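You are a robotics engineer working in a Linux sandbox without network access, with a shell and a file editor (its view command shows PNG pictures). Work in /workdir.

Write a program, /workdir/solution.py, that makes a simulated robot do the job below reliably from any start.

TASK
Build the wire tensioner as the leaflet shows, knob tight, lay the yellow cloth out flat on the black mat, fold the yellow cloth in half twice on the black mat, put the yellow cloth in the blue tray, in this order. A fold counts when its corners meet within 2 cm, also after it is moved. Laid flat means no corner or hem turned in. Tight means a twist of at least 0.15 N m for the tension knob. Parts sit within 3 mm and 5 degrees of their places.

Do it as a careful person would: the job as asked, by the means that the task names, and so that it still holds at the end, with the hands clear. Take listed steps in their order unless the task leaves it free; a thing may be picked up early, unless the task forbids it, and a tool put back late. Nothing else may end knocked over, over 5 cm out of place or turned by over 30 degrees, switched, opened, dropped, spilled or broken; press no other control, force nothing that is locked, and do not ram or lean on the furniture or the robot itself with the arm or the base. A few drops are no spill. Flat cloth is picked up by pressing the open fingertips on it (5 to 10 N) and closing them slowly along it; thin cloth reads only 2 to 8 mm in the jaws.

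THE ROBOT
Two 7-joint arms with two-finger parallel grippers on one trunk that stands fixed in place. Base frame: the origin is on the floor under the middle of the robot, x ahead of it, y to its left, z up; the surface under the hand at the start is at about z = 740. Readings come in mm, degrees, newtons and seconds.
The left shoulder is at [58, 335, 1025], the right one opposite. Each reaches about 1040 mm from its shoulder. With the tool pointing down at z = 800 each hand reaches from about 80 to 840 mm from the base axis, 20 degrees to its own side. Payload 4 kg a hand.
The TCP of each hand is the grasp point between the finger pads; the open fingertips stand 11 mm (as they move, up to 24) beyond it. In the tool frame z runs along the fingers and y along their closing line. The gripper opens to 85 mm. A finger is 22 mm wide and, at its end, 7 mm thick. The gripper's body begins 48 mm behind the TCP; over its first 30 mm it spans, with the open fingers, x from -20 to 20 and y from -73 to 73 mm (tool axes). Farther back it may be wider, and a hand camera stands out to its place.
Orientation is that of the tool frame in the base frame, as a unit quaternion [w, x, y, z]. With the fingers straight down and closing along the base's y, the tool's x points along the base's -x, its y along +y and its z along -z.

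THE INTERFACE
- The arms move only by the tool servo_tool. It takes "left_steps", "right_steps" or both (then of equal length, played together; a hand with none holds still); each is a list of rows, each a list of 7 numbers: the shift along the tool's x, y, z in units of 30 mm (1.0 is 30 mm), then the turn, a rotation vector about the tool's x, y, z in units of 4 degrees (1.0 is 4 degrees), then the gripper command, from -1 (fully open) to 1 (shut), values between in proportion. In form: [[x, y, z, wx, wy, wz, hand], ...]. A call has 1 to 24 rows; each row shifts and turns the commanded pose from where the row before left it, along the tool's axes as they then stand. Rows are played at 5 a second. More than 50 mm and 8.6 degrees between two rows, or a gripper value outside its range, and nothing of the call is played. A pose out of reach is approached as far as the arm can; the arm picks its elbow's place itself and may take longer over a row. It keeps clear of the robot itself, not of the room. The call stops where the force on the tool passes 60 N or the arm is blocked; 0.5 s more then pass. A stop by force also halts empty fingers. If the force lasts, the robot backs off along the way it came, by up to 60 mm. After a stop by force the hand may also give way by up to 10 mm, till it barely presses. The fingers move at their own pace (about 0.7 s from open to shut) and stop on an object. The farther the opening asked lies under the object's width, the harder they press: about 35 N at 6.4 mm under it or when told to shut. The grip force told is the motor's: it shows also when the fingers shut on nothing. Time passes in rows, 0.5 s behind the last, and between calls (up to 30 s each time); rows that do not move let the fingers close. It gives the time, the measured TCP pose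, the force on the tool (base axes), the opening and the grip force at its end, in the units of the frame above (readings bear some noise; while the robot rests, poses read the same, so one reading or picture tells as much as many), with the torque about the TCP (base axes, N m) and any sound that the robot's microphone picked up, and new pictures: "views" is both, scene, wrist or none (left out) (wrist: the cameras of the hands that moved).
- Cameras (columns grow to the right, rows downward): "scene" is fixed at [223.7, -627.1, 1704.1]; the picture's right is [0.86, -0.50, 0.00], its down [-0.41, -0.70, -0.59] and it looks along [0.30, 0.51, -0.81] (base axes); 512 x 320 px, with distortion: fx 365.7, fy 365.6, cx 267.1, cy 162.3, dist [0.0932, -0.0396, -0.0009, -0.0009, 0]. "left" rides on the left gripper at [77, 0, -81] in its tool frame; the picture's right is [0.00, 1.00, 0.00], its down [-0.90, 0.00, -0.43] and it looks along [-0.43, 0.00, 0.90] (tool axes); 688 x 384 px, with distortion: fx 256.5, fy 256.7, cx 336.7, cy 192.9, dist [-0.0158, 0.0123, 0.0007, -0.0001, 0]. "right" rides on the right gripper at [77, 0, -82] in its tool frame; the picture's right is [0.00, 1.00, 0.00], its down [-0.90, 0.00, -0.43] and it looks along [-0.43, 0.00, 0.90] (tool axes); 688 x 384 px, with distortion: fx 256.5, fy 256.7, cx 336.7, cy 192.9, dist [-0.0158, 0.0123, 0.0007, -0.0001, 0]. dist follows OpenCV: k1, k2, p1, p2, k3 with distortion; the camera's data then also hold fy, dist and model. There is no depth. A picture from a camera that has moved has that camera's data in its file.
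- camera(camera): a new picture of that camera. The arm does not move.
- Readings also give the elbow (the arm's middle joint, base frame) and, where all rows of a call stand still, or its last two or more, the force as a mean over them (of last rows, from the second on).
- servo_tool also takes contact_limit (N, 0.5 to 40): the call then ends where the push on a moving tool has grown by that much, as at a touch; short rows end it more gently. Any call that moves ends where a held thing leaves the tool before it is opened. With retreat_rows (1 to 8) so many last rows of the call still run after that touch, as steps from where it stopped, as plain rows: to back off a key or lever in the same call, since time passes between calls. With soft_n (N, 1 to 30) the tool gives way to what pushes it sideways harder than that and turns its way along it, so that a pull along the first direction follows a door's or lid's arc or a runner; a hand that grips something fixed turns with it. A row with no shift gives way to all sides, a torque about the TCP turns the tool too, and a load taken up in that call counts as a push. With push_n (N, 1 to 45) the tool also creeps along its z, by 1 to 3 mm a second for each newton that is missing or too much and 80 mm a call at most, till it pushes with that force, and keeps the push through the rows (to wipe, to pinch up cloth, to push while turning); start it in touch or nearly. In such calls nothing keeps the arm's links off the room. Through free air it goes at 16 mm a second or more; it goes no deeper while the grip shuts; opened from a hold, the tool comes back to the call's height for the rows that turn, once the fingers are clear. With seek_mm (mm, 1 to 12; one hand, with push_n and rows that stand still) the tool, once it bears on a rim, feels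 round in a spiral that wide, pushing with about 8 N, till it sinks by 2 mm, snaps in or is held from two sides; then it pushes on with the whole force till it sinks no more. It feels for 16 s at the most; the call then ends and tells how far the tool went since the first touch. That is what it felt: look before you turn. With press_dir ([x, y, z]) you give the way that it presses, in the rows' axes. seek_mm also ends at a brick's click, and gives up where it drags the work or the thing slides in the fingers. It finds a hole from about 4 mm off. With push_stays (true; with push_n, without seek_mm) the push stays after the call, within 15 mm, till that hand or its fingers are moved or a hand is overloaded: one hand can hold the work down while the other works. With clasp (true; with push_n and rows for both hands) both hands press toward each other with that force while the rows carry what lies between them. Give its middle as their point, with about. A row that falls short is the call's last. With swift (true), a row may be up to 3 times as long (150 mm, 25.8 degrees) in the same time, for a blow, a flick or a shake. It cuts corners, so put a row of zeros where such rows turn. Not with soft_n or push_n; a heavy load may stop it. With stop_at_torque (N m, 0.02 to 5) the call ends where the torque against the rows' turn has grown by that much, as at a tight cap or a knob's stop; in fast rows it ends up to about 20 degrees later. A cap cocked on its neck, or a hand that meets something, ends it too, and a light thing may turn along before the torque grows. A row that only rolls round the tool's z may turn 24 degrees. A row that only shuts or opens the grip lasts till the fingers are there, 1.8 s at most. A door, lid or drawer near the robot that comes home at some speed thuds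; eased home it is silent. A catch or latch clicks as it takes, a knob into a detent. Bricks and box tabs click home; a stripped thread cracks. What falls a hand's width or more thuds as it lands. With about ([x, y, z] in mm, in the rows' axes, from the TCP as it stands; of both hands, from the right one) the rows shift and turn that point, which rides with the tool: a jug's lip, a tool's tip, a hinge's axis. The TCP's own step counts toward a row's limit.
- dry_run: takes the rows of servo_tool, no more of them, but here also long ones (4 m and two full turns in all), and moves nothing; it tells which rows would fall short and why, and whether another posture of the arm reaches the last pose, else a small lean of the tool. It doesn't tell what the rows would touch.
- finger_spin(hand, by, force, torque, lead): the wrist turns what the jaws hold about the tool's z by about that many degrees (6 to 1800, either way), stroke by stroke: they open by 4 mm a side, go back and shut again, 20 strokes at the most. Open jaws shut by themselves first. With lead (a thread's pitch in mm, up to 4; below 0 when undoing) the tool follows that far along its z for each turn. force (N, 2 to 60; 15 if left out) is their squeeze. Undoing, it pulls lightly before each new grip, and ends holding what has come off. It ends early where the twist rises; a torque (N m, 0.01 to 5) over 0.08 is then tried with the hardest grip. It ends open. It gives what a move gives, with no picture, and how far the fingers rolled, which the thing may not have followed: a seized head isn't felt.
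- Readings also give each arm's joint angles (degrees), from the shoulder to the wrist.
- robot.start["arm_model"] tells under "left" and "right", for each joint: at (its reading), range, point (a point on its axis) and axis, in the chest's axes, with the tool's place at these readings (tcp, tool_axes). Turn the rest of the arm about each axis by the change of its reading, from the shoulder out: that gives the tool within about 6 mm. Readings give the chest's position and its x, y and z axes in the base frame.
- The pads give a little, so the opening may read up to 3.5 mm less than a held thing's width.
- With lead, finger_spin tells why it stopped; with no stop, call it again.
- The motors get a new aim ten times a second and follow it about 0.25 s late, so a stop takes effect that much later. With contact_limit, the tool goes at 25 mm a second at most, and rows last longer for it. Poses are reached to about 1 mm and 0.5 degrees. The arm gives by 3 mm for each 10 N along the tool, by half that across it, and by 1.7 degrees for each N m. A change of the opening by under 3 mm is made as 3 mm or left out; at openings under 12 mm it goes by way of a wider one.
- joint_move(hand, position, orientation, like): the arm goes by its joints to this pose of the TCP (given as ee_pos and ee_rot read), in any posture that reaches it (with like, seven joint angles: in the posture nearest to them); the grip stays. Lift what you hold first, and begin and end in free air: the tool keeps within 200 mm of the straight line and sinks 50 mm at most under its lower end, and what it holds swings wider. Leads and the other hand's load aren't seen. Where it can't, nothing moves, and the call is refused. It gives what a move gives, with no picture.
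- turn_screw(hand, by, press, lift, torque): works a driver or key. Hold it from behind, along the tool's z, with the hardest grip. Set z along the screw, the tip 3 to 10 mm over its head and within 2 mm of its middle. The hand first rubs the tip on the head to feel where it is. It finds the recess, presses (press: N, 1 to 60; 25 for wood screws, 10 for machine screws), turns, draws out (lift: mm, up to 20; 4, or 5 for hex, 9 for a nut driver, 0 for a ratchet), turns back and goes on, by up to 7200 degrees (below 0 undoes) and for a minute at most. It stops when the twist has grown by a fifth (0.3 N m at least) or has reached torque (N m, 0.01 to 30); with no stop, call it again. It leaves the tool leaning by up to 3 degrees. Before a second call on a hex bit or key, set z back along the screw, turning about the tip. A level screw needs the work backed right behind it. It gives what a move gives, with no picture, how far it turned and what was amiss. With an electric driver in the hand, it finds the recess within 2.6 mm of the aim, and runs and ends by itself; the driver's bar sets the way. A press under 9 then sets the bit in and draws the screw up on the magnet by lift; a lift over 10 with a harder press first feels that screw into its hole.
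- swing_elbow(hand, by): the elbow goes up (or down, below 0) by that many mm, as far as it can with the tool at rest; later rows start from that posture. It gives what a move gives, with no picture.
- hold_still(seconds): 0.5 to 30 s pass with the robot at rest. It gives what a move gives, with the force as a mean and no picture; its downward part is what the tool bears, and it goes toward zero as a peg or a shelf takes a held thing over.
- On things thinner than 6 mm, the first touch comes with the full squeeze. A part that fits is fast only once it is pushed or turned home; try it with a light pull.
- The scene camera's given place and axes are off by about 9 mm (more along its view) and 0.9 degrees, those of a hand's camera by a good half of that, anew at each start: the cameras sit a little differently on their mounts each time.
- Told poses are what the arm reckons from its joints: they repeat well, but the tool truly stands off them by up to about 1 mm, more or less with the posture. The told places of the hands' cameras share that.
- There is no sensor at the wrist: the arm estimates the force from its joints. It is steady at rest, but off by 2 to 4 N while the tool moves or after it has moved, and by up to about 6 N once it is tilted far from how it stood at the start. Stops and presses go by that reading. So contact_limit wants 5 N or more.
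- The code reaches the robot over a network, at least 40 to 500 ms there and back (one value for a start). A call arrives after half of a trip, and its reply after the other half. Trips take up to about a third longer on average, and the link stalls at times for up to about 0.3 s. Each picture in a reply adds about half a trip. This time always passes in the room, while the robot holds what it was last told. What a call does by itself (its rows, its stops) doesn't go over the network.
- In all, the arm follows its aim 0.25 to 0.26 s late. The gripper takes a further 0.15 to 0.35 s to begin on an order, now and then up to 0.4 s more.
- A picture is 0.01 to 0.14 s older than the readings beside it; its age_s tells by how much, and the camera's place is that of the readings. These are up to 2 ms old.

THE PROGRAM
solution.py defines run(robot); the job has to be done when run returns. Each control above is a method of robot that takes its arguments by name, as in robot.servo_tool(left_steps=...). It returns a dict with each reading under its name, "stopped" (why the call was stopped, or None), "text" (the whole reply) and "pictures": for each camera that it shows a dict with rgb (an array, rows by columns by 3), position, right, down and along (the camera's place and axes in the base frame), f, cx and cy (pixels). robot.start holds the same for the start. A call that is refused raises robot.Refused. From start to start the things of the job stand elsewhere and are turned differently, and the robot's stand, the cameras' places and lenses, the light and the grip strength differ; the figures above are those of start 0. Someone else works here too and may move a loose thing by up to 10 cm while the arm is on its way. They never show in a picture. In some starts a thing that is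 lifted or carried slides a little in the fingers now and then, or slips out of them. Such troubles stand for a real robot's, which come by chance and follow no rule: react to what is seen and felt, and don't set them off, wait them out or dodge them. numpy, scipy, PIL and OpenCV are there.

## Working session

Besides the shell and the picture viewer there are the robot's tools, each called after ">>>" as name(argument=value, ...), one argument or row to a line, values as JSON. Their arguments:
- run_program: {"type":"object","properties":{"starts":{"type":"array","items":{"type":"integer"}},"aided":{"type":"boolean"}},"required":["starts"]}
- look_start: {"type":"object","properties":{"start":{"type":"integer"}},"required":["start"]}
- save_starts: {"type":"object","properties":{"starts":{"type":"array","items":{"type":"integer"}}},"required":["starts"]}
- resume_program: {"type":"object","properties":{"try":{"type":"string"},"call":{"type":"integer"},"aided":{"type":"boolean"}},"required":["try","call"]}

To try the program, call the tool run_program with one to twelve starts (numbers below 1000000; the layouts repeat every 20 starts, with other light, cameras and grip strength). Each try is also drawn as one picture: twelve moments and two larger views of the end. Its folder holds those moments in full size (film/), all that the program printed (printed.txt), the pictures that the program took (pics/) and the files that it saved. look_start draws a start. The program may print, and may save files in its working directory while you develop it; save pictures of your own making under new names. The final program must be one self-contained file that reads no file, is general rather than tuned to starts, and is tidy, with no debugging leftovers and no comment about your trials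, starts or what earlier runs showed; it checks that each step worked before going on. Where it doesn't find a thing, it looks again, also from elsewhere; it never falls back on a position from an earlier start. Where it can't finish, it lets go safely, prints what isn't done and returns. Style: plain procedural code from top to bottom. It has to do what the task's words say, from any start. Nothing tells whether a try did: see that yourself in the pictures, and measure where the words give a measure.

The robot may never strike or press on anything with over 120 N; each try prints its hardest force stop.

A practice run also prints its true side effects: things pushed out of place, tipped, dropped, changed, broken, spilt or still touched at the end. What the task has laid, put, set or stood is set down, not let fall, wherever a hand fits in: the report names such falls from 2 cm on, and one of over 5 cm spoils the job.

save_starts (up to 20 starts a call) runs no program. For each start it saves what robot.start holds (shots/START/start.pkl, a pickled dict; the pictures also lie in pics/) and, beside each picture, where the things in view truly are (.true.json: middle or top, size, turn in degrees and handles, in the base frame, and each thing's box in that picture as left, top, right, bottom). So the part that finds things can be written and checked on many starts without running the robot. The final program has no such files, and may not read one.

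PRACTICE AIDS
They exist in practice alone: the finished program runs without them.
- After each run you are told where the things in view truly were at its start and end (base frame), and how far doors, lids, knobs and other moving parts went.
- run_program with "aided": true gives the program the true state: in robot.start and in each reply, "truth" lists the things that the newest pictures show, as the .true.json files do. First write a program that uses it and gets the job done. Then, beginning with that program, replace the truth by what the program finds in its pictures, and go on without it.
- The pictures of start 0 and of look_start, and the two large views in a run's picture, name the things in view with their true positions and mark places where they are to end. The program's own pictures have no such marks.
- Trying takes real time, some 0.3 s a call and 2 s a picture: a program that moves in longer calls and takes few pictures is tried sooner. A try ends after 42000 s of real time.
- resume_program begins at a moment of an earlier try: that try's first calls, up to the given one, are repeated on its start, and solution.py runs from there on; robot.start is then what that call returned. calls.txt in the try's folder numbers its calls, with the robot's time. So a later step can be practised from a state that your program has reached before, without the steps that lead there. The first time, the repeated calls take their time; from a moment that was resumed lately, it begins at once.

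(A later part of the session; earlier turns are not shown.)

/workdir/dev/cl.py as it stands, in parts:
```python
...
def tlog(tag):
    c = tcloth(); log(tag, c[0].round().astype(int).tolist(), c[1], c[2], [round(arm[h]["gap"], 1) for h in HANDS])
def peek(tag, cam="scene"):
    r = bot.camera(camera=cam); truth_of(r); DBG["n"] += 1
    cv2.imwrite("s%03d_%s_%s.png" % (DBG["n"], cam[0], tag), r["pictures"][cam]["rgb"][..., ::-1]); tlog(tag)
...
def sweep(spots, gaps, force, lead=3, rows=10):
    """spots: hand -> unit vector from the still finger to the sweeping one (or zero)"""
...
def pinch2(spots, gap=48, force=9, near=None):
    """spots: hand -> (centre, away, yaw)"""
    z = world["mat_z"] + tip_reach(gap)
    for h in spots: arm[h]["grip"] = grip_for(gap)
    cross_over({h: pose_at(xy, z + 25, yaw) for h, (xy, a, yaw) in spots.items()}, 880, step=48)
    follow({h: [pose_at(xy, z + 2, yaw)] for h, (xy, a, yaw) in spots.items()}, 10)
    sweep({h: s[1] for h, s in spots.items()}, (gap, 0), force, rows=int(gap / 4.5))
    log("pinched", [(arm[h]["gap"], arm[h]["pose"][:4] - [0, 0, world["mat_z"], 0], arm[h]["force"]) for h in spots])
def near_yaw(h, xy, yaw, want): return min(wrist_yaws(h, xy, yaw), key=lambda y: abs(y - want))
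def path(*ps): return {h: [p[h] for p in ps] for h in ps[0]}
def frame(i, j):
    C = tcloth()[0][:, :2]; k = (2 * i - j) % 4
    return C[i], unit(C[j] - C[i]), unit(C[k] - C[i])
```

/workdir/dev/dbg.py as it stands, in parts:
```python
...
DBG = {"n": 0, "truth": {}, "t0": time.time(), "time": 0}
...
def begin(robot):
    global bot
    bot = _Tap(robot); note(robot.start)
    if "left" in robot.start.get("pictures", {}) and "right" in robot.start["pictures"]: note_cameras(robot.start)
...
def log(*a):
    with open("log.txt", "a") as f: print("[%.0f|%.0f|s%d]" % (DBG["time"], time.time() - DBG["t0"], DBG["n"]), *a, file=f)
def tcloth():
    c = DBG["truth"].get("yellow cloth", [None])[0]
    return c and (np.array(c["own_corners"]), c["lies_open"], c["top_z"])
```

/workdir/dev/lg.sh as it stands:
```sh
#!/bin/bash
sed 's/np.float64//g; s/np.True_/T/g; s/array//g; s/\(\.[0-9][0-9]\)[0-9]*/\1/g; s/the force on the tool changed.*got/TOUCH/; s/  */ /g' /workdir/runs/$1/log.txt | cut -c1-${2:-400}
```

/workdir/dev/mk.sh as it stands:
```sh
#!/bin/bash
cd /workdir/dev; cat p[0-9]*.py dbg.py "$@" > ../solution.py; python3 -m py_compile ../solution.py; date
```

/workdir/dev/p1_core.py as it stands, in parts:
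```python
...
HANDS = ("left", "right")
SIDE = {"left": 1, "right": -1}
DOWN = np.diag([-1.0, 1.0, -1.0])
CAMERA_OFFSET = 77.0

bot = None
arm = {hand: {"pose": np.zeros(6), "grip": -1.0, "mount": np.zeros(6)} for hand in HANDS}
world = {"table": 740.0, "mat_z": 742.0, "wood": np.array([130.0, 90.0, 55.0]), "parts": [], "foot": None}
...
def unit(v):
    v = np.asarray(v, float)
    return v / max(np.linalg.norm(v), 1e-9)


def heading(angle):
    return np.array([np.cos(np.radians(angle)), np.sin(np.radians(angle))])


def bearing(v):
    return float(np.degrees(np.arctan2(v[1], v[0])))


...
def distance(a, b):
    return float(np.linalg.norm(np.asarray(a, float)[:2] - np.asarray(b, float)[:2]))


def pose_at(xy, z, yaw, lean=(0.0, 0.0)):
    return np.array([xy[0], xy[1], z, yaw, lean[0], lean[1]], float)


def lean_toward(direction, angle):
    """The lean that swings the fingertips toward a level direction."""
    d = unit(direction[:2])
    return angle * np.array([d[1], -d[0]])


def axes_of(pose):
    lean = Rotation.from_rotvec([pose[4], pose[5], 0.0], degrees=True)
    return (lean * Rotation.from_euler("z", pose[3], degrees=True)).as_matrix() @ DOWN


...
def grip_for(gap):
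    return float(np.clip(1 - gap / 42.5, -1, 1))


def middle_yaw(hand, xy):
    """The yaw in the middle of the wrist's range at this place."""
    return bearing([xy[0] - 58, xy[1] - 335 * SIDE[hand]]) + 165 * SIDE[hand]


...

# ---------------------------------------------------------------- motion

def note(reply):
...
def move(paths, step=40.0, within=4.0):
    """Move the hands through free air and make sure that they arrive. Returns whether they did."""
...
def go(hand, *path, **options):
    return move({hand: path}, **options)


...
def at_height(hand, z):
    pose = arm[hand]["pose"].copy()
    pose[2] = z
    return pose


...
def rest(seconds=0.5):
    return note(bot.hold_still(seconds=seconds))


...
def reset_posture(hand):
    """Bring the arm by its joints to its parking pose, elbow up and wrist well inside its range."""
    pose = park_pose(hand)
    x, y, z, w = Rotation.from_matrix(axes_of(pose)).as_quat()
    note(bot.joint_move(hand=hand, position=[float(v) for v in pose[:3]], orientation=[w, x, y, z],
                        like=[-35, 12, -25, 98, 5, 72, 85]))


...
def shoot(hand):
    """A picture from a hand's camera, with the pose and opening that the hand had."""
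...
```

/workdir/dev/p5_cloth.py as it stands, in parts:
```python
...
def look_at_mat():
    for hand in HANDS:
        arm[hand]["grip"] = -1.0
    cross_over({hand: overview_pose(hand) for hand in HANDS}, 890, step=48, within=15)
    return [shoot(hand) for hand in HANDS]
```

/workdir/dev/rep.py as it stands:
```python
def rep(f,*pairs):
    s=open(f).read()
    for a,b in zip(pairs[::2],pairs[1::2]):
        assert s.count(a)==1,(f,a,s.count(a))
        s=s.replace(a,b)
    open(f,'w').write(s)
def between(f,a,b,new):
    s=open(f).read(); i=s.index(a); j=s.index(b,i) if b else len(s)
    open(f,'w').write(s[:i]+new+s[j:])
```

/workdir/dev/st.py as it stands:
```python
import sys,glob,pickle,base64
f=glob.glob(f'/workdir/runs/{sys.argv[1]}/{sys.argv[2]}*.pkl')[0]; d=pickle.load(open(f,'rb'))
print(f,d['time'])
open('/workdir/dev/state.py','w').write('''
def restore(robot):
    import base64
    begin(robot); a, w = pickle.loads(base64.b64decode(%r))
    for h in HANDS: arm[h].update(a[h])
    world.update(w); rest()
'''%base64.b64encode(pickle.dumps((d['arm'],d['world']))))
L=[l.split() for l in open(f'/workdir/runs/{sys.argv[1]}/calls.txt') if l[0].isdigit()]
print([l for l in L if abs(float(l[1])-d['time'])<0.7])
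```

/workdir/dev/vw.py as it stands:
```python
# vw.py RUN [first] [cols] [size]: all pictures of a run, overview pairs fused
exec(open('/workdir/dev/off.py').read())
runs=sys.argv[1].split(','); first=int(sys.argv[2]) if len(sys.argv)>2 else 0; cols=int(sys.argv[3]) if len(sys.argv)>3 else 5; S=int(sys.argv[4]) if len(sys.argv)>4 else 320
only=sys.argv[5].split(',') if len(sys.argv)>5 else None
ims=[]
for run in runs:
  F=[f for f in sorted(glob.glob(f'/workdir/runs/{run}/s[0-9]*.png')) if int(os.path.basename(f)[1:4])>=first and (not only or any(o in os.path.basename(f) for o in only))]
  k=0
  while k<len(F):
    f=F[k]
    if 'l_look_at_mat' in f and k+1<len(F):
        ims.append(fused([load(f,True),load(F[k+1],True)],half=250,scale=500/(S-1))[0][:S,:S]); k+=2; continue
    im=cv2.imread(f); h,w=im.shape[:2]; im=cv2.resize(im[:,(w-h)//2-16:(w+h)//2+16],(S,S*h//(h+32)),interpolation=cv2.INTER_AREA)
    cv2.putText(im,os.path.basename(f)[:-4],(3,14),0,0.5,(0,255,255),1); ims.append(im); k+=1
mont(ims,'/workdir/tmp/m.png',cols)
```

View /workdir/tmp/m.png

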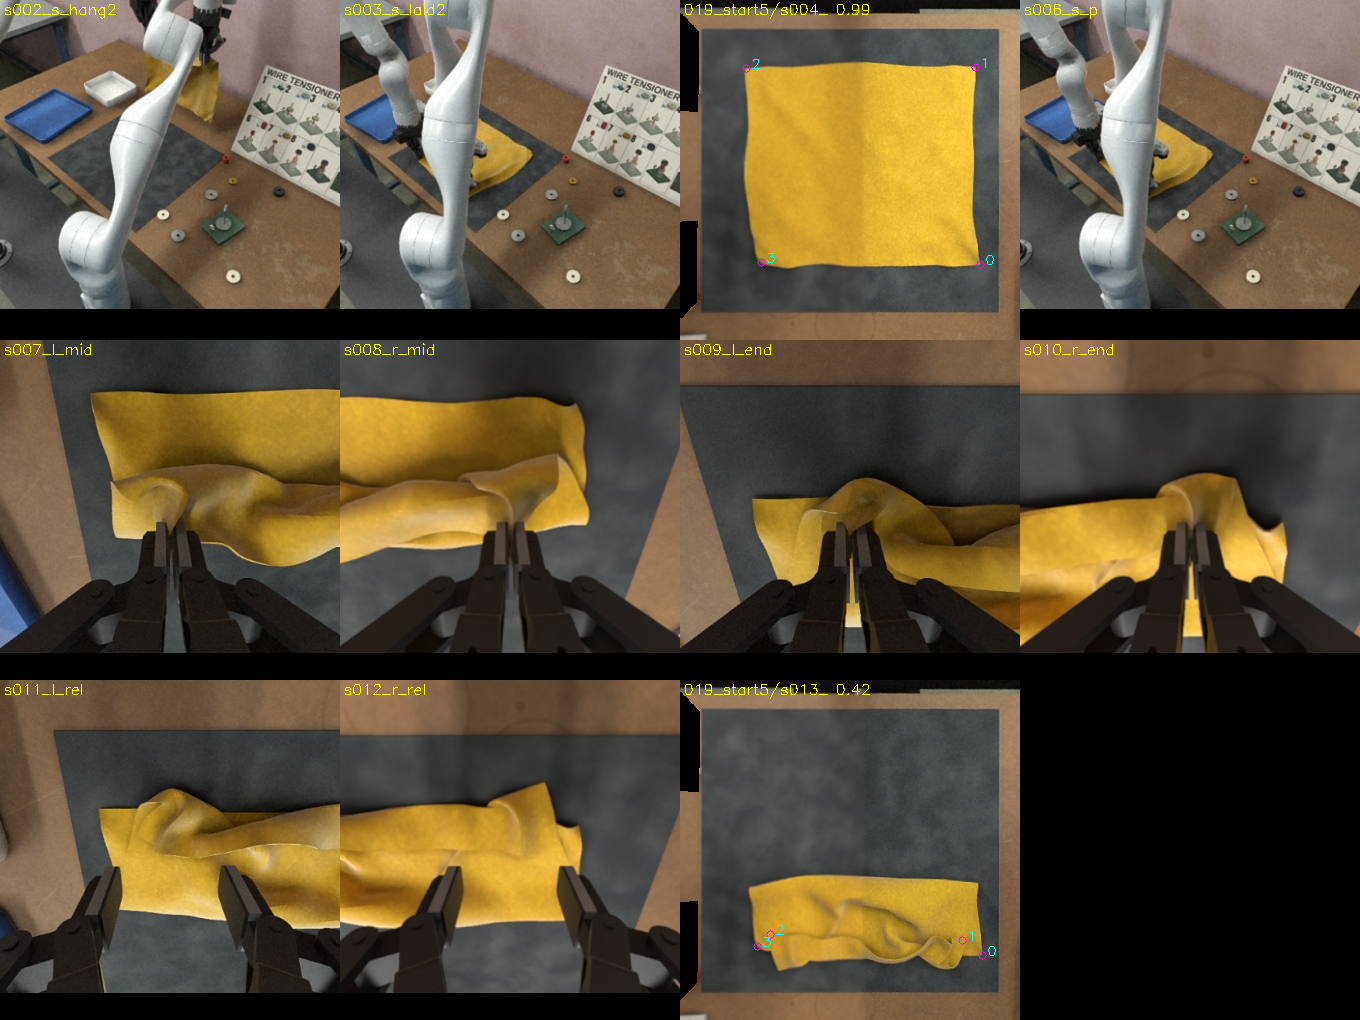

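```bash
cd /workdir/dev; python3 st.py 019_start5 s005; cat > c4.py <<'E'
def run(robot):
    restore(robot); peek("x"); m = world["mat"]["middle"] + (0, 20); z = world["mat_z"] + 24.5
    sp = {}
    for h, i, j in (("left", 1, 2), ("right", 2, 1)):
        c, u, v = frame(i, j); xy = c + 10 * u + 27 * v
        sp[h] = (xy, -v, near_yaw(h, xy, bearing(v) + 90, 90 * SIDE[h]))
    pinch2(sp); peek("p")
    a = {h: arm[h]["pose"].copy() for h in HANDS}; b = {}
    for h, i, j in (("left", 0, 3), ("right", 3, 0)):
        c, u, v = frame(i, j); b[h] = c + 45 * v; b[h][1] = a[h][1] + 5
    def at(t, zz): return {h: pose_at(a[h][:2] + t * (b[h] - a[h][:2]), z + zz, a[h][3]) for h in HANDS}
    move(path(at(0.03, 25), at(0.25, 65), at(0.5, 80), at(0.8, 55)), step=20, within=20)
    for h in HANDS: shoot(h, "mid")
    tlog("mid")
    move(path(at(0.95, 25), at(1, 8)), step=15, within=20)
    for h in HANDS: shoot(h, "end")
    tlog("end")
    sweep({h: np.array([1.0, 0]) for h in HANDS}, (0, 64), 0)
    for h in HANDS: shoot(h, "open")
    tlog("open")
    move({h: [at_height(h, z + 60)] for h in HANDS})
    for h in HANDS: shoot(h, "rel")
    tlog("rel")
    P = look_at_mat(); tlog("fold1")
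E
./mk.sh cl.py state.py c4.py
```

```text
/workdir/runs/019_start5/s005_r_look_at_mat.pkl 202.2
[['88', '202.2', 's', 'servo_tool'], ['89', '202.3', 's', 'camera'], ['90', '202.6', 's', 'camera']]
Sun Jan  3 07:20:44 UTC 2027
```

>>> resume_program(
  try="019_start5",
  call=90,
  aided=true,
)

```text
start 5: the program ran to its end; ended at 225 s after 21 calls; force stops 0; side effects: none; picture: runs/020_start5/film.png
truly, at the start (base frame, mm): tensioner foot middle [416.0, -389.0, 791.0], turned -11.0 degrees; pressure disc middle [308.0, -316.0, 744.0], turned -61.0 degrees; felt pad middle [314.0, -499.0, 745.0], turned 151.0 degrees; felt pad middle [328.0, -237.0, 745.0], turned 141.0 degrees; pressure disc middle [483.0, -291.0, 744.0], turned 178.0 degrees; buffer sleeve middle [630.0, -233.0, 751.0], turned -5.0 degrees; thrust collar middle [573.0, -306.0, 744.0], turned -107.0 degrees; tension knob middle [632.0, -436.0, 748.0], turned 125.0 degrees; yellow cloth middle [627.0, 359.0, 760.0], its own corners [[671.0, 427.0, 781.0], [558.0, 443.0, 745.0], [556.0, 290.0, 776.0], [673.0, 278.0, 745.0]], 24% lying open; black mat top [445.0, 0.0, 742.0], turned -90.0 degrees; tray top [366.0, 401.0, 744.0], turned -83.0 degrees; tensioner leaflet middle [794.0, -417.0, 873.0], turned -87.0 degrees
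truly, at the end (base frame, mm): tensioner foot middle [416.0, -389.0, 791.0], turned -11.0 degrees; pressure disc middle [308.0, -316.0, 744.0], turned -61.0 degrees; felt pad middle [314.0, -499.0, 745.0], turned 151.0 degrees; felt pad middle [328.0, -237.0, 745.0], turned 141.0 degrees; pressure disc middle [483.0, -291.0, 744.0], turned 178.0 degrees; buffer sleeve middle [630.0, -233.0, 751.0], turned -5.0 degrees; thrust collar middle [573.0, -306.0, 744.0], turned -107.0 degrees; tension knob middle [632.0, -436.0, 748.0], turned 125.0 degrees; yellow cloth middle [517.0, 17.0, 747.0], its own corners [[586.0, 190.0, 743.0], [521.0, 187.0, 746.0], [522.0, -148.0, 756.0], [586.0, -134.0, 745.0]], 46% lying open; black mat top [445.0, 0.0, 742.0], turned -90.0 degrees; tray top [366.0, 401.0, 744.0], turned -83.0 degrees; blue tray middle [366.0, 401.0, 752.0], turned -83.0 degrees; white tub middle [626.0, 360.0, 760.0], turned -91.0 degrees
```

```bash
cd /workdir/dev; ./lg.sh 020_start5 200; python3 vw.py 020_start5 2 5 300
```

```text
[204|57|s1] x [[583, 192, 743], [293, 184, 743], [295, -154, 743], [581, -131, 743]] 0.99 754.0 [85.2, 85.2]
[212|69|s1] pinched [(2.5, ([344.2, 175.2, 25.9, 91.5]), ([-1.4, -1. , 8.7])), (5.3, ([ 344.9, -139.4, 26.3, -85.1]), ([-3.6, -1.1, 9.2]))]
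[212|70|s2] p [[583, 192, 743], [329, 185, 743], [336, -148, 742], [581, -131, 743]] 0.89 761.0 [2.5, 5.3]
[215|81|s4] mid [[583, 192, 743], [494, 189, 775], [492, -150, 780], [583, -130, 743]] 0.49 809.0 [2.5, 1.6]
[217|89|s6] end [[583, 192, 743], [519, 188, 744], [531, -147, 745], [583, -135, 747]] 0.46 765.0 [2.5, 1.6]
[221|100|s8] open [[586, 190, 743], [521, 187, 746], [529, -148, 748], [586, -134, 745]] 0.46 765.0 [63.9, 64.8]
[222|103|s10] rel [[586, 190, 743], [521, 187, 746], [522, -148, 756], [586, -134, 745]] 0.46 766.0 [63.9, 64.8]
[225|106|s12] fold1 [[586, 190, 743], [521, 187, 746], [522, -148, 756], [586, -134, 745]] 0.46 766.0 [84.9, 85.2]
```

View /workdir/tmp/m.png

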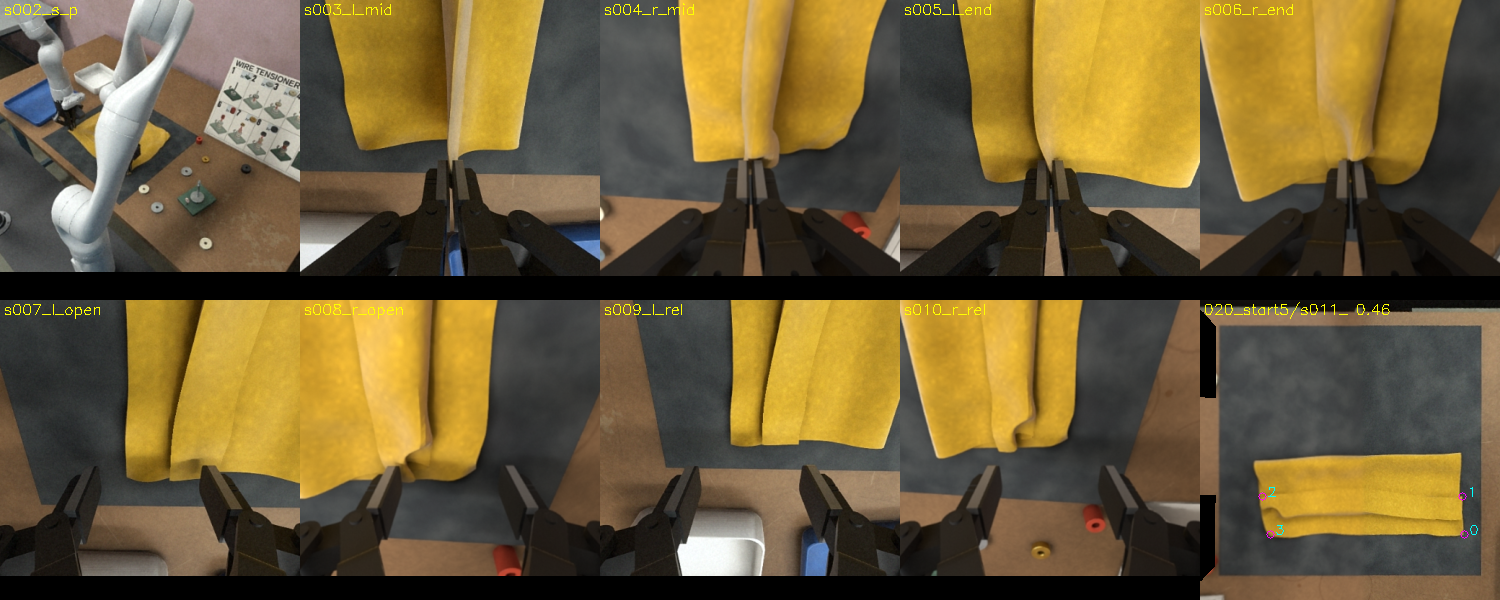

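```bash
cd /workdir/dev
cat > c5.py <<'E'
def run(robot):
    restore(robot); peek("x"); m = world["mat"]["middle"]; z = world["mat_z"] + 24.5
    sp = {}
    for h, i, j, want in (("left", 1, 0, 180), ("right", 0, 1, 0)):
        c, u, v = frame(i, j); xy = c + 10 * u + 27 * v
        sp[h] = (xy, -v, near_yaw(h, xy, bearing(v) + 90, want))
    go("left", pose_at((300, 330), 1000, 150))
    pinch2(sp); peek("p")
    half = distance(arm["left"]["pose"], arm["right"]["pose"]) / 2
    def at(y, zz): return {"left": pose_at(m + (-half, y), z + zz, 180), "right": pose_at(m + (half, y), z + zz, 0)}
    L = 340 - 40
    log(move(path(at(90, 120), at(20, 250), at(60, L + 25), at(185, L + 25)), step=25, within=20)); peek("hang"); rest(1.0)
    move(path(at(155, L - 15), at(-20, L - 185)), step=15, within=20); peek("half")
    move(path(at(20, 105), at(70, 70)), step=15, within=20)
    for h in HANDS: shoot(h, "mid")
    tlog("mid"); b = {}
    for h, i, j in (("left", 2, 3), ("right", 3, 2)):
        c, u, v = frame(i, j); b[h] = c + (0, -48)
    shift = (b["left"][0] + b["right"][0]) / 2 - m[0]
    def end(dy, zz): return {h: pose_at((arm[h]["pose"][0] + shift, b[h][1] + dy), z + zz, arm[h]["pose"][3]) for h in HANDS}
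    move(path(end(0, 25), end(0, 4)), step=10, within=20)
    for h in HANDS: shoot(h, "end")
    tlog("end")
    sweep({h: np.array([0, 1.0]) for h in HANDS}, (0, 56), 3)
    for h in HANDS: shoot(h, "open")
    tlog("open")
    move({h: [at_height(h, z + 60)] for h in HANDS})
    tlog("rel")
    P = look_at_mat(); tlog("fold1")
    for sep, lean in ((170, 0), (150, 0), (135, 0), (120, 0), (120, 10), (100, 10), (100, 20)):
        ok = move({h: [pose_at(m + (100, 80 + sep / 2 * SIDE[h]), 880, -90 * SIDE[h] + (360 if h == "left" else -360), lean_toward([0, -SIDE[h]], lean))] for h in HANDS}) if sep < 170 else move({h: [pose_at(m + (100, 80 + 200 * SIDE[h]), 900, 270 * SIDE[h]), pose_at(m + (100, 80 + 85 * SIDE[h]), 880, 270 * SIDE[h])] for h in HANDS})
        for h in HANDS: arm[h]["grip"] = grip_for(48)
        log(sep, lean, ok, arm["left"]["pose"], arm["right"]["pose"], DBG["reply"]["text"][:150] if not ok else "")
    peek("close")
E
./mk.sh cl.py state.py c5.py
```

```text
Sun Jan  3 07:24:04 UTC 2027
```

>>> resume_program(
  try="019_start5",
  call=90,
  aided=true,
)

```text
start 5: the program ran to its end; ended at 264 s after 38 calls; force stops 0; side effects: none; picture: runs/021_start5/film.png
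truly, at the start (base frame, mm): tensioner foot middle [416.0, -389.0, 791.0], turned -11.0 degrees; pressure disc middle [308.0, -316.0, 744.0], turned -61.0 degrees; felt pad middle [314.0, -499.0, 745.0], turned 151.0 degrees; felt pad middle [328.0, -237.0, 745.0], turned 141.0 degrees; pressure disc middle [483.0, -291.0, 744.0], turned 178.0 degrees; buffer sleeve middle [630.0, -233.0, 751.0], turned -5.0 degrees; thrust collar middle [573.0, -306.0, 744.0], turned -107.0 degrees; tension knob middle [632.0, -436.0, 748.0], turned 125.0 degrees; yellow cloth middle [627.0, 359.0, 760.0], its own corners [[671.0, 427.0, 781.0], [558.0, 443.0, 745.0], [556.0, 290.0, 776.0], [673.0, 278.0, 745.0]], 24% lying open; black mat top [445.0, 0.0, 742.0], turned -90.0 degrees; tray top [366.0, 401.0, 744.0], turned -83.0 degrees; tensioner leaflet middle [794.0, -417.0, 873.0], turned -87.0 degrees
truly, at the end (base frame, mm): tensioner foot middle [416.0, -389.0, 791.0], turned -11.0 degrees; pressure disc middle [308.0, -316.0, 744.0], turned -61.0 degrees; felt pad middle [314.0, -499.0, 745.0], turned 151.0 degrees; felt pad middle [328.0, -237.0, 745.0], turned 141.0 degrees; pressure disc middle [483.0, -291.0, 744.0], turned 178.0 degrees; buffer sleeve middle [630.0, -233.0, 751.0], turned -5.0 degrees; thrust collar middle [573.0, -306.0, 744.0], turned -107.0 degrees; tension knob middle [632.0, -436.0, 748.0], turned 125.0 degrees; yellow cloth middle [431.0, 52.0, 751.0], its own corners [[577.0, 57.0, 745.0], [294.0, 117.0, 743.0], [299.0, 141.0, 743.0], [568.0, 78.0, 753.0]], 34% lying open; black mat top [445.0, 0.0, 742.0], turned -90.0 degrees; tray top [366.0, 401.0, 744.0], turned -83.0 degrees; white tub middle [626.0, 360.0, 760.0], turned -91.0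 degrees; blue tray middle [366.0, 401.0, 752.0], turned -83.0 degrees
```

```bash
cd /workdir/dev; ./lg.sh 021_start5 260; python3 vw.py 021_start5 2 4 340
```

```text
[204|1|s1] x [[583, 192, 743], [293, 184, 743], [295, -154, 743], [581, -131, 743]] 0.99 754.0 [85.2, 85.2]
[216|15|s1] pinched [(2.5, ([304.8, 134.3, 25.9, 180.2]), ([-1.6, 1.5, 9.8])), (6.5, ([572.4, 144.3, 25.9, 0. ]), ([-0.4, 1.6, 9. ]))]
[216|16|s2] p [[590, 145, 743], [291, 148, 743], [295, -151, 743], [583, -129, 743]] 0.91 760.0 [2.5, 6.5]
[224|43|s2] False
[224|44|s3] hang [[592, 55, 1047], [300, 115, 1047], [280, 103, 779], [559, 63, 771]] 0.1 1080.0 [2.5, 3.1]
[234|79|s4] half [[595, -21, 855], [298, -15, 841], [286, 104, 743], [569, 62, 758]] 0.39 879.0 [2.5, 3.1]
[236|91|s6] mid [[594, 69, 810], [300, 76, 795], [286, 105, 743], [570, 63, 758]] 0.35 836.0 [2.5, 3.1]
[239|105|s8] end [[578, 15, 748], [288, 70, 743], [287, 109, 743], [565, 67, 755]] 0.34 773.0 [2.5, 3.1]
[243|122|s10] open [[577, 57, 745], [293, 124, 743], [299, 141, 743], [571, 82, 745]] 0.34 777.0 [56.7, 56.1]
[245|125|s10] rel [[577, 57, 745], [293, 124, 743], [299, 141, 743], [571, 82, 745]] 0.34 777.0 [56.4, 55.5]
[249|128|s12] fold1 [[577, 57, 745], [294, 117, 743], [299, 141, 743], [568, 78, 753]] 0.34 777.0 [85.2, 85.2]
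[256|132|s12] 170 0 True [543.9 163.3 879.9 269.7 0.1 0.2] [ 544.7 -6.3 880.7 -270. 0. 0.2] 
[258|133|s12] 150 0 True [544. 154.6 880. 270.2 -0.3 -0.2] [ 543.9 3.9 879.8 -270. 0. 0.2] 
[258|134|s12] 135 0 True [543.9 146.1 880.3 270.2 0.1 0.2] [ 543.5 11.6 880.5 -270. 0. 0.2] 
[260|134|s12] 120 0 True [543.9 138.7 879.9 269.6 0.4 -0.2] [ 544.4 19.1 879.8 -270. -0.1 -0.6] 
[261|135|s12] 120 10 True [543.9 139.2 879.3 270. -9.9 -0.2] [ 543.8 19.5 878.5 -270.1 10.1 0.4] 
[262|136|s12] 100 10 True [544.2 129.7 879.3 270.1 -10.2 0.3] [ 544. 28.3 880.2 -270.1 10. -0.4] 
[263|137|s12] 100 20 True [543.8 128.7 881.1 269.8 -19.9 -0.3] [ 544.2 29.2 880. -269.8 20.1 -0. ] 
[263|137|s13] close [[577, 57, 745], [294, 117, 743], [299, 141, 743], [568, 78, 753]] 0.34 777.0 [48.4, 48.4]
```

View /workdir/tmp/m.png

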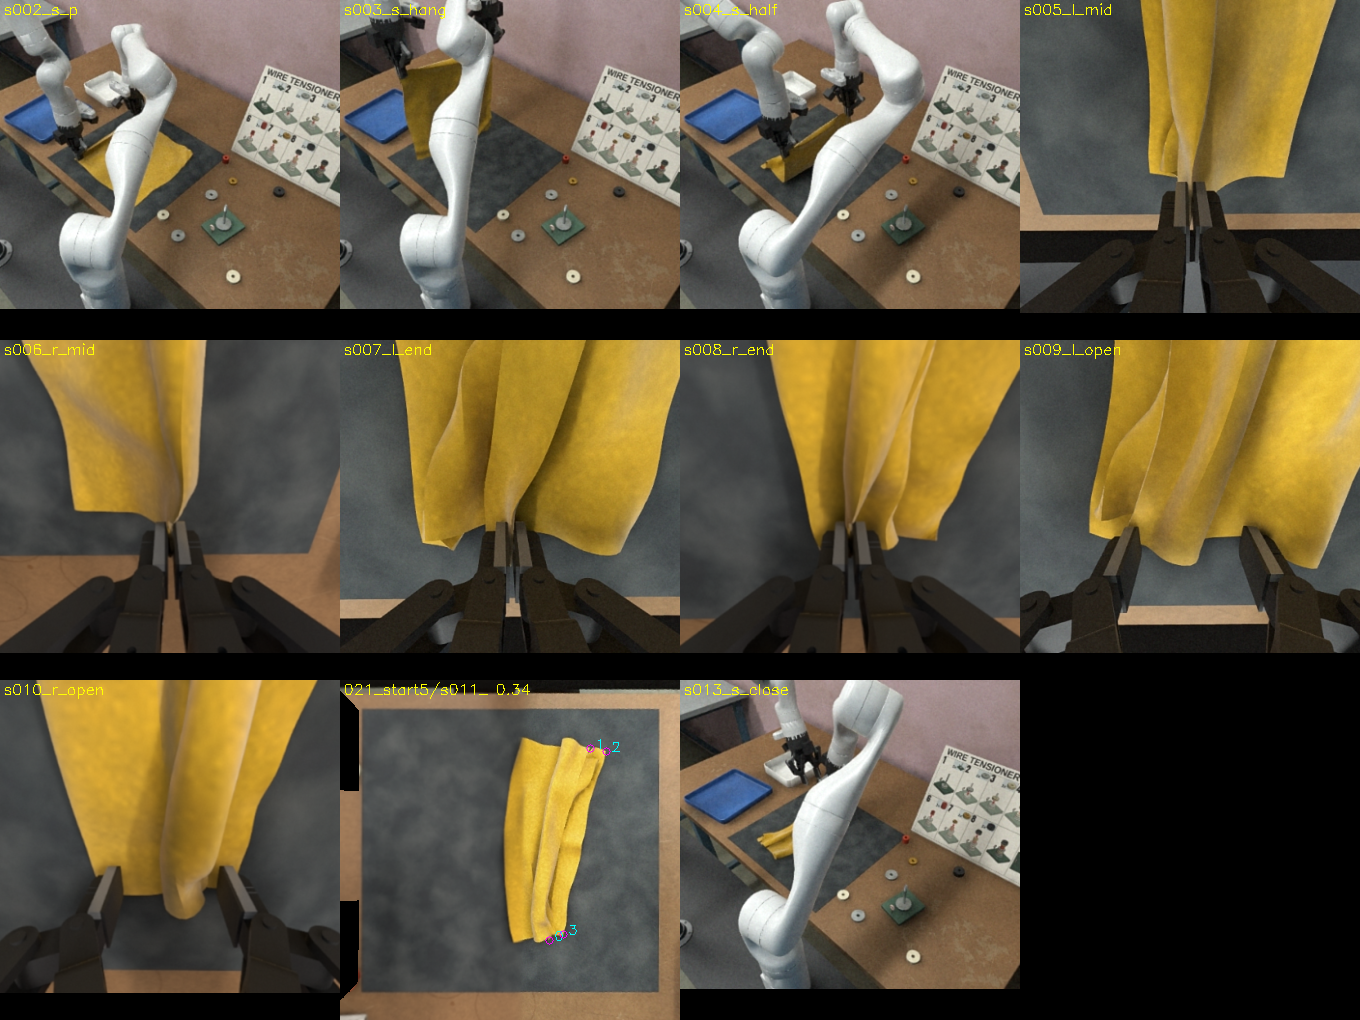

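```bash
cd /workdir/dev; cat > c6.py <<'E'
def pair(mid, half, ang, z, yl, yr):
    u = heading(90 + ang)
    return {"left": pose_at(np.array(mid) + half * u, z, yl + ang), "right": pose_at(np.array(mid) - half * u, z, yr + ang)}
def test(tag, *ps):
    for p in ps:
        ok = move(path(p), step=45, within=6)
        if not ok: log(tag, "MISS", [(p[h][:4], arm[h]["pose"][:4], arm[h]["joints"].round()) for h in HANDS], DBG["reply"]["text"].split("time_s")[0][:300])
    log(tag, "done")
def run(robot):
    begin(robot)
    for h in HANDS: reset_posture(h)
    log(robot.start["arm_model"]["left"])
    for x in (470, 595):
        for ang in (90, -90, 65, -65):
            test("in %d %d" % (x, ang), pair((x, 0), 135, 0, 1000, 90, -90), pair((x, 0), 135, ang, 1100, 90, -90), pair((x, 100), 135, ang, 1100, 90, -90), pair((x, 100), 135, ang, 900, 90, -90), pair((x, -100), 135, ang, 900, 90, -90), pair((x, -100), 135, ang, 1100, 90, -90))
    test("x", pair((500, 0), 200, 0, 1000, 90, -90), pair((500, 0), 200, 0, 1000, 270, -270))
    for x in (280, 450, 750):
        for ang in (0, 25, -25):
            test("out %d %d" % (x, ang), pair((x, 0), 70, ang, 900, 270, -270), pair((x, 0), 70, ang, 1080, 270, -270))
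E
./mk.sh cl.py c6.py
```

```text
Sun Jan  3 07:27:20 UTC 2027
```

>>> run_program(
  starts=[3],
  aided=true,
)

```text
start 3: the program ran to its end; ended at 266 s after 154 calls; force stops 0; side effects: none; picture: runs/022_start3/film.png
truly, at the start (base frame, mm): tensioner foot middle [490.0, -413.0, 791.0], turned -176.0 degrees; pressure disc middle [415.0, -210.0, 744.0], turned -37.0 degrees; felt pad middle [583.0, -259.0, 745.0], turned -68.0 degrees; felt pad middle [515.0, -241.0, 745.0], turned 12.0 degrees; pressure disc middle [647.0, -254.0, 744.0], turned 130.0 degrees; buffer sleeve middle [655.0, -356.0, 751.0], turned -46.0 degrees; thrust collar middle [652.0, -477.0, 744.0], turned 154.0 degrees; tension knob middle [749.0, -205.0, 748.0], turned -91.0 degrees; yellow cloth middle [859.0, 369.0, 760.0], its own corners [[889.0, 444.0, 781.0], [775.0, 437.0, 745.0], [804.0, 286.0, 776.0], [921.0, 298.0, 745.0]], 24% lying open; black mat top [595.0, 50.0, 742.0], turned -90.0 degrees; tray top [522.0, 398.0, 744.0], turned -91.0 degrees; blue tray middle [522.0, 398.0, 752.0], turned -91.0 degrees
truly, at the end (base frame, mm): tensioner foot middle [490.0, -413.0, 791.0], turned -176.0 degrees; pressure disc middle [415.0, -210.0, 744.0], turned -37.0 degrees; felt pad middle [583.0, -259.0, 745.0], turned -68.0 degrees; felt pad middle [515.0, -241.0, 745.0], turned 12.0 degrees; pressure disc middle [647.0, -254.0, 744.0], turned 130.0 degrees; buffer sleeve middle [655.0, -356.0, 751.0], turned -46.0 degrees; thrust collar middle [652.0, -477.0, 744.0], turned 154.0 degrees; tension knob middle [749.0, -205.0, 748.0], turned -91.0 degrees; yellow cloth middle [859.0, 369.0, 760.0], its own corners [[889.0, 444.0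, 781.0], [775.0, 437.0, 745.0], [804.0, 286.0, 776.0], [921.0, 298.0, 745.0]], 24% lying open; black mat top [595.0, 50.0, 742.0], turned -90.0 degrees; tray top [522.0, 398.0, 744.0], turned -91.0 degrees; tensioner leaflet middle [928.0, -289.0, 873.0], turned -98.0 degrees; white tub middle [858.0, 369.0, 760.0], turned -80.0 degrees; blue tray middle [522.0, 398.0, 752.0], turned -91.0 degrees
```

```bash
cd /workdir/dev; ./lg.sh 022_start3 2000 | head -1 | grep -o "'range': [^]]*]" | tr '\n' ' '; ./lg.sh 022_start3 420 | tail -n +2 | sed 's/\. /,/g; s/[()]//g'
```

```text
'range': [[-175.0, 175.0] [16|9|s0] in 470 90 MISS [[ 335., 0., 1100., 180.], [ 335.1, -0.5, 1099.2, 180.3], [ 31., 18., -28., 77., 8., 87., -58.], [ 605., -0., 1100., 0.], [ 598.3, -5.3, 1095.2, -3.7], [ 28., 57., -52., 8., 48., 117., 141.]] 
[20|11|s0] in 470 90 MISS [[ 335., 100., 1100., 180.], [ 335.1, 79.9, 1099.5, 179.8], [ 21., 10., -26., 87., 4., 84., -46.], [ 605., 100., 1100., 0.], [ 597,, 2,, 1094.8, -3.7], [ 31., 59., -50., 4., 49., 119., 143.]] 
[26|15|s0] in 470 90 done
[37|21|s0] in 470 -90 MISS [[ 605., 0., 1100., 0.], [ 599.2, 6.4, 1095.2, 3.9], [ 28., 57., -46., 8., 43., 117., 141.], [ 335., 0., 1100., -180.], [ 335.3, -0.2, 1100.7, -180.3], [ 34., 18., -22., 77., 6., 87., -56.]] 
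[48|28|s0] in 470 -90 MISS [[ 605., -100., 1100., 0.], [600.5, -96.2, 993.6, -0.1], [ 38., 68., -37., 1., 36., 110., 141.], [ 335., -100., 1100., -180.], [ 334.5, -99.5, 1064.9, -179.8], [ 20., 8., -24., 95., 4., 78., -44.]] 
[48|28|s0] in 470 -90 done
[58|34|s0] in 470 65 MISS [[ 347.6, 157.1, 1100,, 155,], [ 347.7, 156.3, 1100.3, 155,], [ 14., 4., -17., 93., 1., 84., -7.], [ 592.4, 42.9, 1100,, -25,], [ 591.6, 1.7, 1099.7, -25,], [ 31., 58., -39., 5., 38., 119., 121.]] 
[65|37|s0] in 470 65 done
[82|47|s0] in 470 -65 MISS [[ 592.4, -42.9, 1100,, 25,], [ 592.9, -41.9, 1060,, 25,], [ 34., 62., -30., 3., 29., 116., 119.], [ 347.6, -157.1, 1100,, -155,], [ 348.2, -156.7, 1099.8, -155.2], [ 8., 4., -25., 93., 2., 84., -8.]] 
[82|47|s0] in 470 -65 done
[90|52|s0] in 595 90 MISS [[ 460., 0., 1100., 180.], [ 495.1, 36.2, 1073.6, 156.2], [ 27., 31., -13., 60., 7., 90., -15.], [ 730., -0., 1100., 0.], [ 660.8, -68.8, 1049.2, -45.5], [ 23., 63., -34., 1., 33., 116., 111.]] 
[94|55|s0] in 595 90 MISS [[ 460., 100., 1100., 180.], [ 477.1, 69.1, 1087,, 168.6], [ 26., 26., -11., 66., 5., 88., -24.], [ 730., 100., 1100., 0.], [ 660.4, -65,, 1049.7, -44.5], [ 24., 63., -34., 1., 33., 116., 111.]] 
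[101|59|s0] in 595 90 MISS [[460., 100., 900., 180.], [467.3, 85.9, 979.7, 175,], [ 25., 26., -9., 86., 5., 69., -30.], [730., 100., 900., 0.], [ 670.7, -31.9, 1014.5, -34.8], [ 26., 66., -40., 2., 40., 111., 118.]] 
[111|65|s0] in 595 90 MISS [[ 460., -100., 1100., 180.], [ 459.8, -99.6, 1032.3, 180.1], [ 39., 42., -20., 50., 13., 90., -54.], [ 730., -100., 1100., 0.], [ 723.6, -102.7, 958.3, 0,], [ 19., 71., -61., 2., 61., 107., 160.]] 
[111|65|s0] in 595 90 done
[120|71|s0] in 595 -90 MISS [[ 730., 0., 1100., 0.], [ 661.7, 67.1, 1049.8, 44.7], [ 24., 63., -39., 1., 39., 116., 111.], [ 460., 0., 1100., -180.], [ 495.5, -35.7, 1073.8, -156.2], [ 15., 35., -41., 60., 22., 92., -25.]] 
[123|73|s0] in 595 -90 MISS [[ 730., 100., 1100., 0.], [ 663.8, 69.6, 1051.1, 42.7], [ 23., 63., -39., 1., 39., 115., 113.], [ 460., 100., 1100., -180.], [ 477.3, 34.7, 1087.2, -168.6], [ 27., 39., -36., 49., 22., 97., -42.]] 
[130|78|s0] in 595 -90 MISS [[ 730., -100., 900., 0.], [723.2, 51.3, 898,, 0.2], [ 22., 76., -54., 4., 53., 101., 155.], [ 460., -100., 900., -180.], [ 459.1, -32.3, 900.4, -179.9], [ 16., 38., -34., 88., 23., 61., -55.]] 
[134|81|s0] in 595 -90 MISS [[ 730., -100., 1100., 0.], [719.1, 40.5, 913.3, 0.1], [ 23., 75., -55., 2., 55., 102., 155.], [ 460., -100., 1100., -180.], [ 460,, -67.7, 1003.7, -180,], [ 11., 29., -36., 81., 17., 75., -48.]] 
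[134|81|s0] in 595 -90 done
[143|86|s0] in 595 65 MISS [[ 472.6, 57.1, 1100,, 155,], [ 492.1, 70.2, 1083.6, 144.6], [ 8., 33., -45., 63., 23., 92., -12.], [ 717.4, -57.1, 1100,, -25,], [ 664.1, -90.1, 1057.3, -52.8], [ 22., 63., -52., 1., 51., 117., 104.]] 
[147|88|s0] in 595 65 MISS [[ 472.6, 157.1, 1100,, 155,], [ 478.9, 129.1, 1095.4, 151.8], [ -1., 27., -46., 70., 19., 90., -13.], [ 717.4, 42.9, 1100,, -25,], [ 664.2, -90.2, 1057.2, -52.9], [ 22., 63., -52., 1., 51., 117., 104.]] 
[158|95|s0] in 595 65 MISS [[472.6, 157.1, 900,, 155,], [474,, 151.1, 944.2, 154.3], [ -4., 31., -42., 93., 23., 65., -18.], [717.4, 42.9, 900,, -25,], [681.9, -35.8, 987.8, -40.7], [ 25., 68., -30., 1., 30., 110., 114.]] 
[166|100|s0] in 595 65 MISS [[ 472.6, -42.9, 1100,, 155,], [ 473.4, -43.3, 1082.5, 154.8], [ 27., 40., -39., 49., 24., 98., -30.], [ 717.4, -157.1, 1100,, -25,], [ 713.8, -158.1, 1014.5, -25.1], [ 14., 66., -26., 2., 26., 112., 140.]] 
[166|100|s0] in 595 65 done
[175|105|s0] in 595 -65 MISS [[ 717.4, 57.1, 1100,, 25,], [ 665,, 89.8, 1056.8, 52.2], [ 21., 62., -52., 3., 51., 116., 105.], [ 472.6, -57.1, 1100,, -155,], [ 491.9, -68.9, 1084,, -144.6], [ 25., 28., -11., 64., 5., 89., 1.]] 
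[180|107|s0] in 595 -65 MISS [[ 717.4, 157.1, 1100,, 25,], [ 667.1, 94.4, 1059.3, 50.7], [ 21., 63., -51., 1., 51., 116., 107.], [ 472.6, 42.9, 1100,, -155,], [ 478.3, 8.1, 1095.9, -151.8], [ 34., 33., -9., 53., 5., 95., -14.]] 
[187|112|s0] in 595 -65 MISS [[717.4, -42.9, 900,, 25,], [711.1, 25,, 898.8, 25,], [ 25., 76., -51., 1., 51., 102., 129.], [ 472.6, -157.1, 900,, -155,], [ 473.5, -143,, 900.4, -155.2], [18., 29., -8., 98., 5., 54., -4.]] 
[192|115|s0] in 595 -65 MISS [[ 717.4, -42.9, 1100,, 25,], [705.8, 17.2, 928.6, 24.8], [ 26., 74., -51., 1., 50., 103., 128.], [ 472.6, -157.1, 1100,, -155,], [ 472.2, -151.7, 1018.1, -154.7], [17., 21., -9., 86., 3., 73., -1.]] 
[192|115|s0] in 595 -65 done
[200|120|s0] x done
[204|122|s0] out 280 0 done
[208|125|s0] out 280 25 done
[213|127|s0] out 280 -25 done
[216|129|s0] out 450 0 done
[221|132|s0] out 450 25 done
[226|135|s0] out 450 -25 done
[234|140|s0] out 750 0 MISS [[750., 70., 900., 270.], [723.5, 71.4, 915.7, 267.9], [ 21., 74., -2., 1., 2., 104., -109.], [ 750., -70., 900., -270.], [ 722.2, -70.4, 912.1, -271.6], [ 22., 74., 18., 1., -18., 105., -113.]] 
[242|145|s0] out 750 0 MISS [[ 750., 70., 1080., 270.], [722.8, 73,, 937.1, 268.4], [ 21., 72., -2., 2., 2., 104., -110.], [ 750., -70., 1080., -270.], [ 721.4, -72.2, 937.5, -271.1], [ 22., 72., 22., 1., -22., 106., -112.]] 
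[242|145|s0] out 750 0 done
[247|147|s0] out 750 25 MISS [[720.4, 63.4, 900,, 295,], [721.3, 66.4, 910.8, 287.5], [ 22., 74., -2., 2., 2., 104., -129.], [ 779.6, -63.4, 900,, -245,], [ 727.1, -72.1, 929.6, -266.8], [ 21., 72., 22., 1., -22., 104., -108.]] 
[254|152|s0] out 750 25 MISS [[ 720.4, 63.4, 1080,, 295,], [716,, 67.8, 945.6, 289,], [ 22., 71., -0., 2., 0., 106., -131.], [ 779.6, -63.4, 1080,, -245,], [ 727.7, -73.3, 942.4, -264.5], [ 21., 71., 22., 1., -22., 105., -105.]] 
[254|152|s0] out 750 25 done
[260|156|s0] out 750 -25 MISS [[779.6, 63.4, 900,, 245,], [724.7, 69.3, 934.5, 279.7], [ 21., 72., 2., 2., -2., 104., -121.], [ 720.4, -63.4, 900,, -295,], [ 723.8, -67.5, 918.5, -281.4], [ 22., 73., 22., 2., -21., 104., -122.]] 
[266|160|s0] out 750 -25 MISS [[ 779.6, 63.4, 1080,, 245,], [725.8, 71,, 946.6, 276.3], [ 21., 71., 4., 2., -4., 104., -118.], [ 720.4, -63.4, 1080,, -295,], [ 716.8, -68.8, 956,, -284.6], [ 22., 70., 22., 2., -22., 106., -126.]] 
[266|160|s0] out 750 -25 done
```

```bash
cd /workdir/dev
python3 - <<'E'
import sys; sys.path.insert(0,'.')
from rep import *
rep('p1_core.py','''CAMERA_OFFSET = 77.0
''','''CAMERA_OFFSET = 77.0
SHOULDER = {hand: np.array([58.0, 335.0 * SIDE[hand], 1025.0]) for hand in HANDS}
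WRIST_BEHIND_TCP, WRIST_REACH = 338.0, 738.0
''','''    return bearing([xy[0] - 58, xy[1] - 335 * SIDE[hand]]) + 165 * SIDE[hand]
''','''    return bearing(xy[:2] - SHOULDER[hand][:2]) + 165 * SIDE[hand]
''','''# ---------------------------------------------------------------- motion
''','''def reaches(hand, pose):
    return np.linalg.norm(pose[:3] - WRIST_BEHIND_TCP * axes_of(pose)[:, 2] - SHOULDER[hand]) < WRIST_REACH


def leaned(hand, xy, z, yaw):
    """The pose at this place with the fingers down, or pointing as little away from the shoulder as the arm's reach asks."""
    poses = [pose_at(xy, z, yaw, lean_toward(xy[:2] - SHOULDER[hand][:2], angle)) for angle in range(0, 60, 2)]
    return next((pose for pose in poses if reaches(hand, pose)), poses[-1])


# ---------------------------------------------------------------- motion
''')
E
cat > c7.py <<'E'
def fold(ids, L, out, end_mid, want, tag, gap=48, inset=10):
    z = world["mat_z"] + 24.5; sp = {}
    for h, (i, j) in zip(HANDS, (ids, ids[::-1])):
        c, u, v = frame(i, j)
        if tag == "f2": c, u, v = tcloth()[0][0 if h == "left" else 1][:2], None, None
        sp[h] = None if u is None else (c + inset * u + (gap / 2 + 3) * v, -v, near_yaw(h, c, bearing(v) + 90, want[h]))
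    return sp
def hangfold(sp, L, out, end_mid, yaws, targets, gap=48):
    z = world["mat_z"] + 24.5
    pinch2(sp, gap); peek("p")
    half = distance(arm["left"]["pose"], arm["right"]["pose"]) / 2; u = unit((arm["left"]["pose"] - arm["right"]["pose"])[:2])
    side = np.array([out[1], -out[0]]); side = side * np.sign(side @ u)
    def at(s, hh): return {h: leaned(h, end_mid + s * out + half * SIDE[h] * side, z + hh, yaws[h]) for h in HANDS}
    H = L - gap; s0 = ((arm["left"]["pose"] + arm["right"]["pose"])[:2] / 2 - end_mid) @ out
    log(move(path(at(s0 - 30, 0.4 * H), at(s0 - 50, 0.8 * H), at(30, H + 20)), step=25, within=20)); rest(1.0); peek("hang")
    R = L / 2 - gap
    move(path(at(0, H - 12), at(-L / 2 - 5, R + 4)), step=15, within=20); peek("half")
    move(path(at(-L / 2 + 0.35 * R, 0.85 * R), at(-L / 2 + 0.65 * R, 0.55 * R)), step=15, within=20)
    for h in HANDS: shoot(h, "mid")
    tlog("mid"); C = tcloth()[0][:, :2]; b = targets(C)
    shift = ((b["left"] + b["right"]) / 2 - end_mid) @ side
    def end(ds, hh): return {h: pose_at(end_mid + ((b[h] - end_mid) @ out - gap + ds) * out + (shift + half * SIDE[h]) * side, z + hh, yaws[h]) for h in HANDS}
    move(path(end(0, 28), end(0, 5)), step=10, within=20)
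    for h in HANDS: shoot(h, "end")
    tlog("end")
    sweep({h: out for h in HANDS}, (0, gap + 6), 3)
    tlog("open")
    move({h: [at_height(h, z + 60)] for h in HANDS})
    for h in HANDS: shoot(h, "rel")
    P = look_at_mat(); tlog("folded")
def run(robot):
    restore(robot); peek("x"); m = world["mat"]["middle"]
    sp = {}
    for h, i, j, want in (("left", 0, 1, 180), ("right", 1, 0, -180)):
        c, u, v = frame(i, j); xy = c + 10 * u + 27 * v
        sp[h] = (xy, -v, near_yaw(h, xy, bearing(v) + 90, want))
    hangfold(sp, 340, np.array([0, 1.0]), m + (0, 90), {"left": 180, "right": -180}, lambda C: {"left": C[3], "right": C[2]})
E
./mk.sh cl.py state.py c7.py
```

```text
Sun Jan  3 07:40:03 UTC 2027
```

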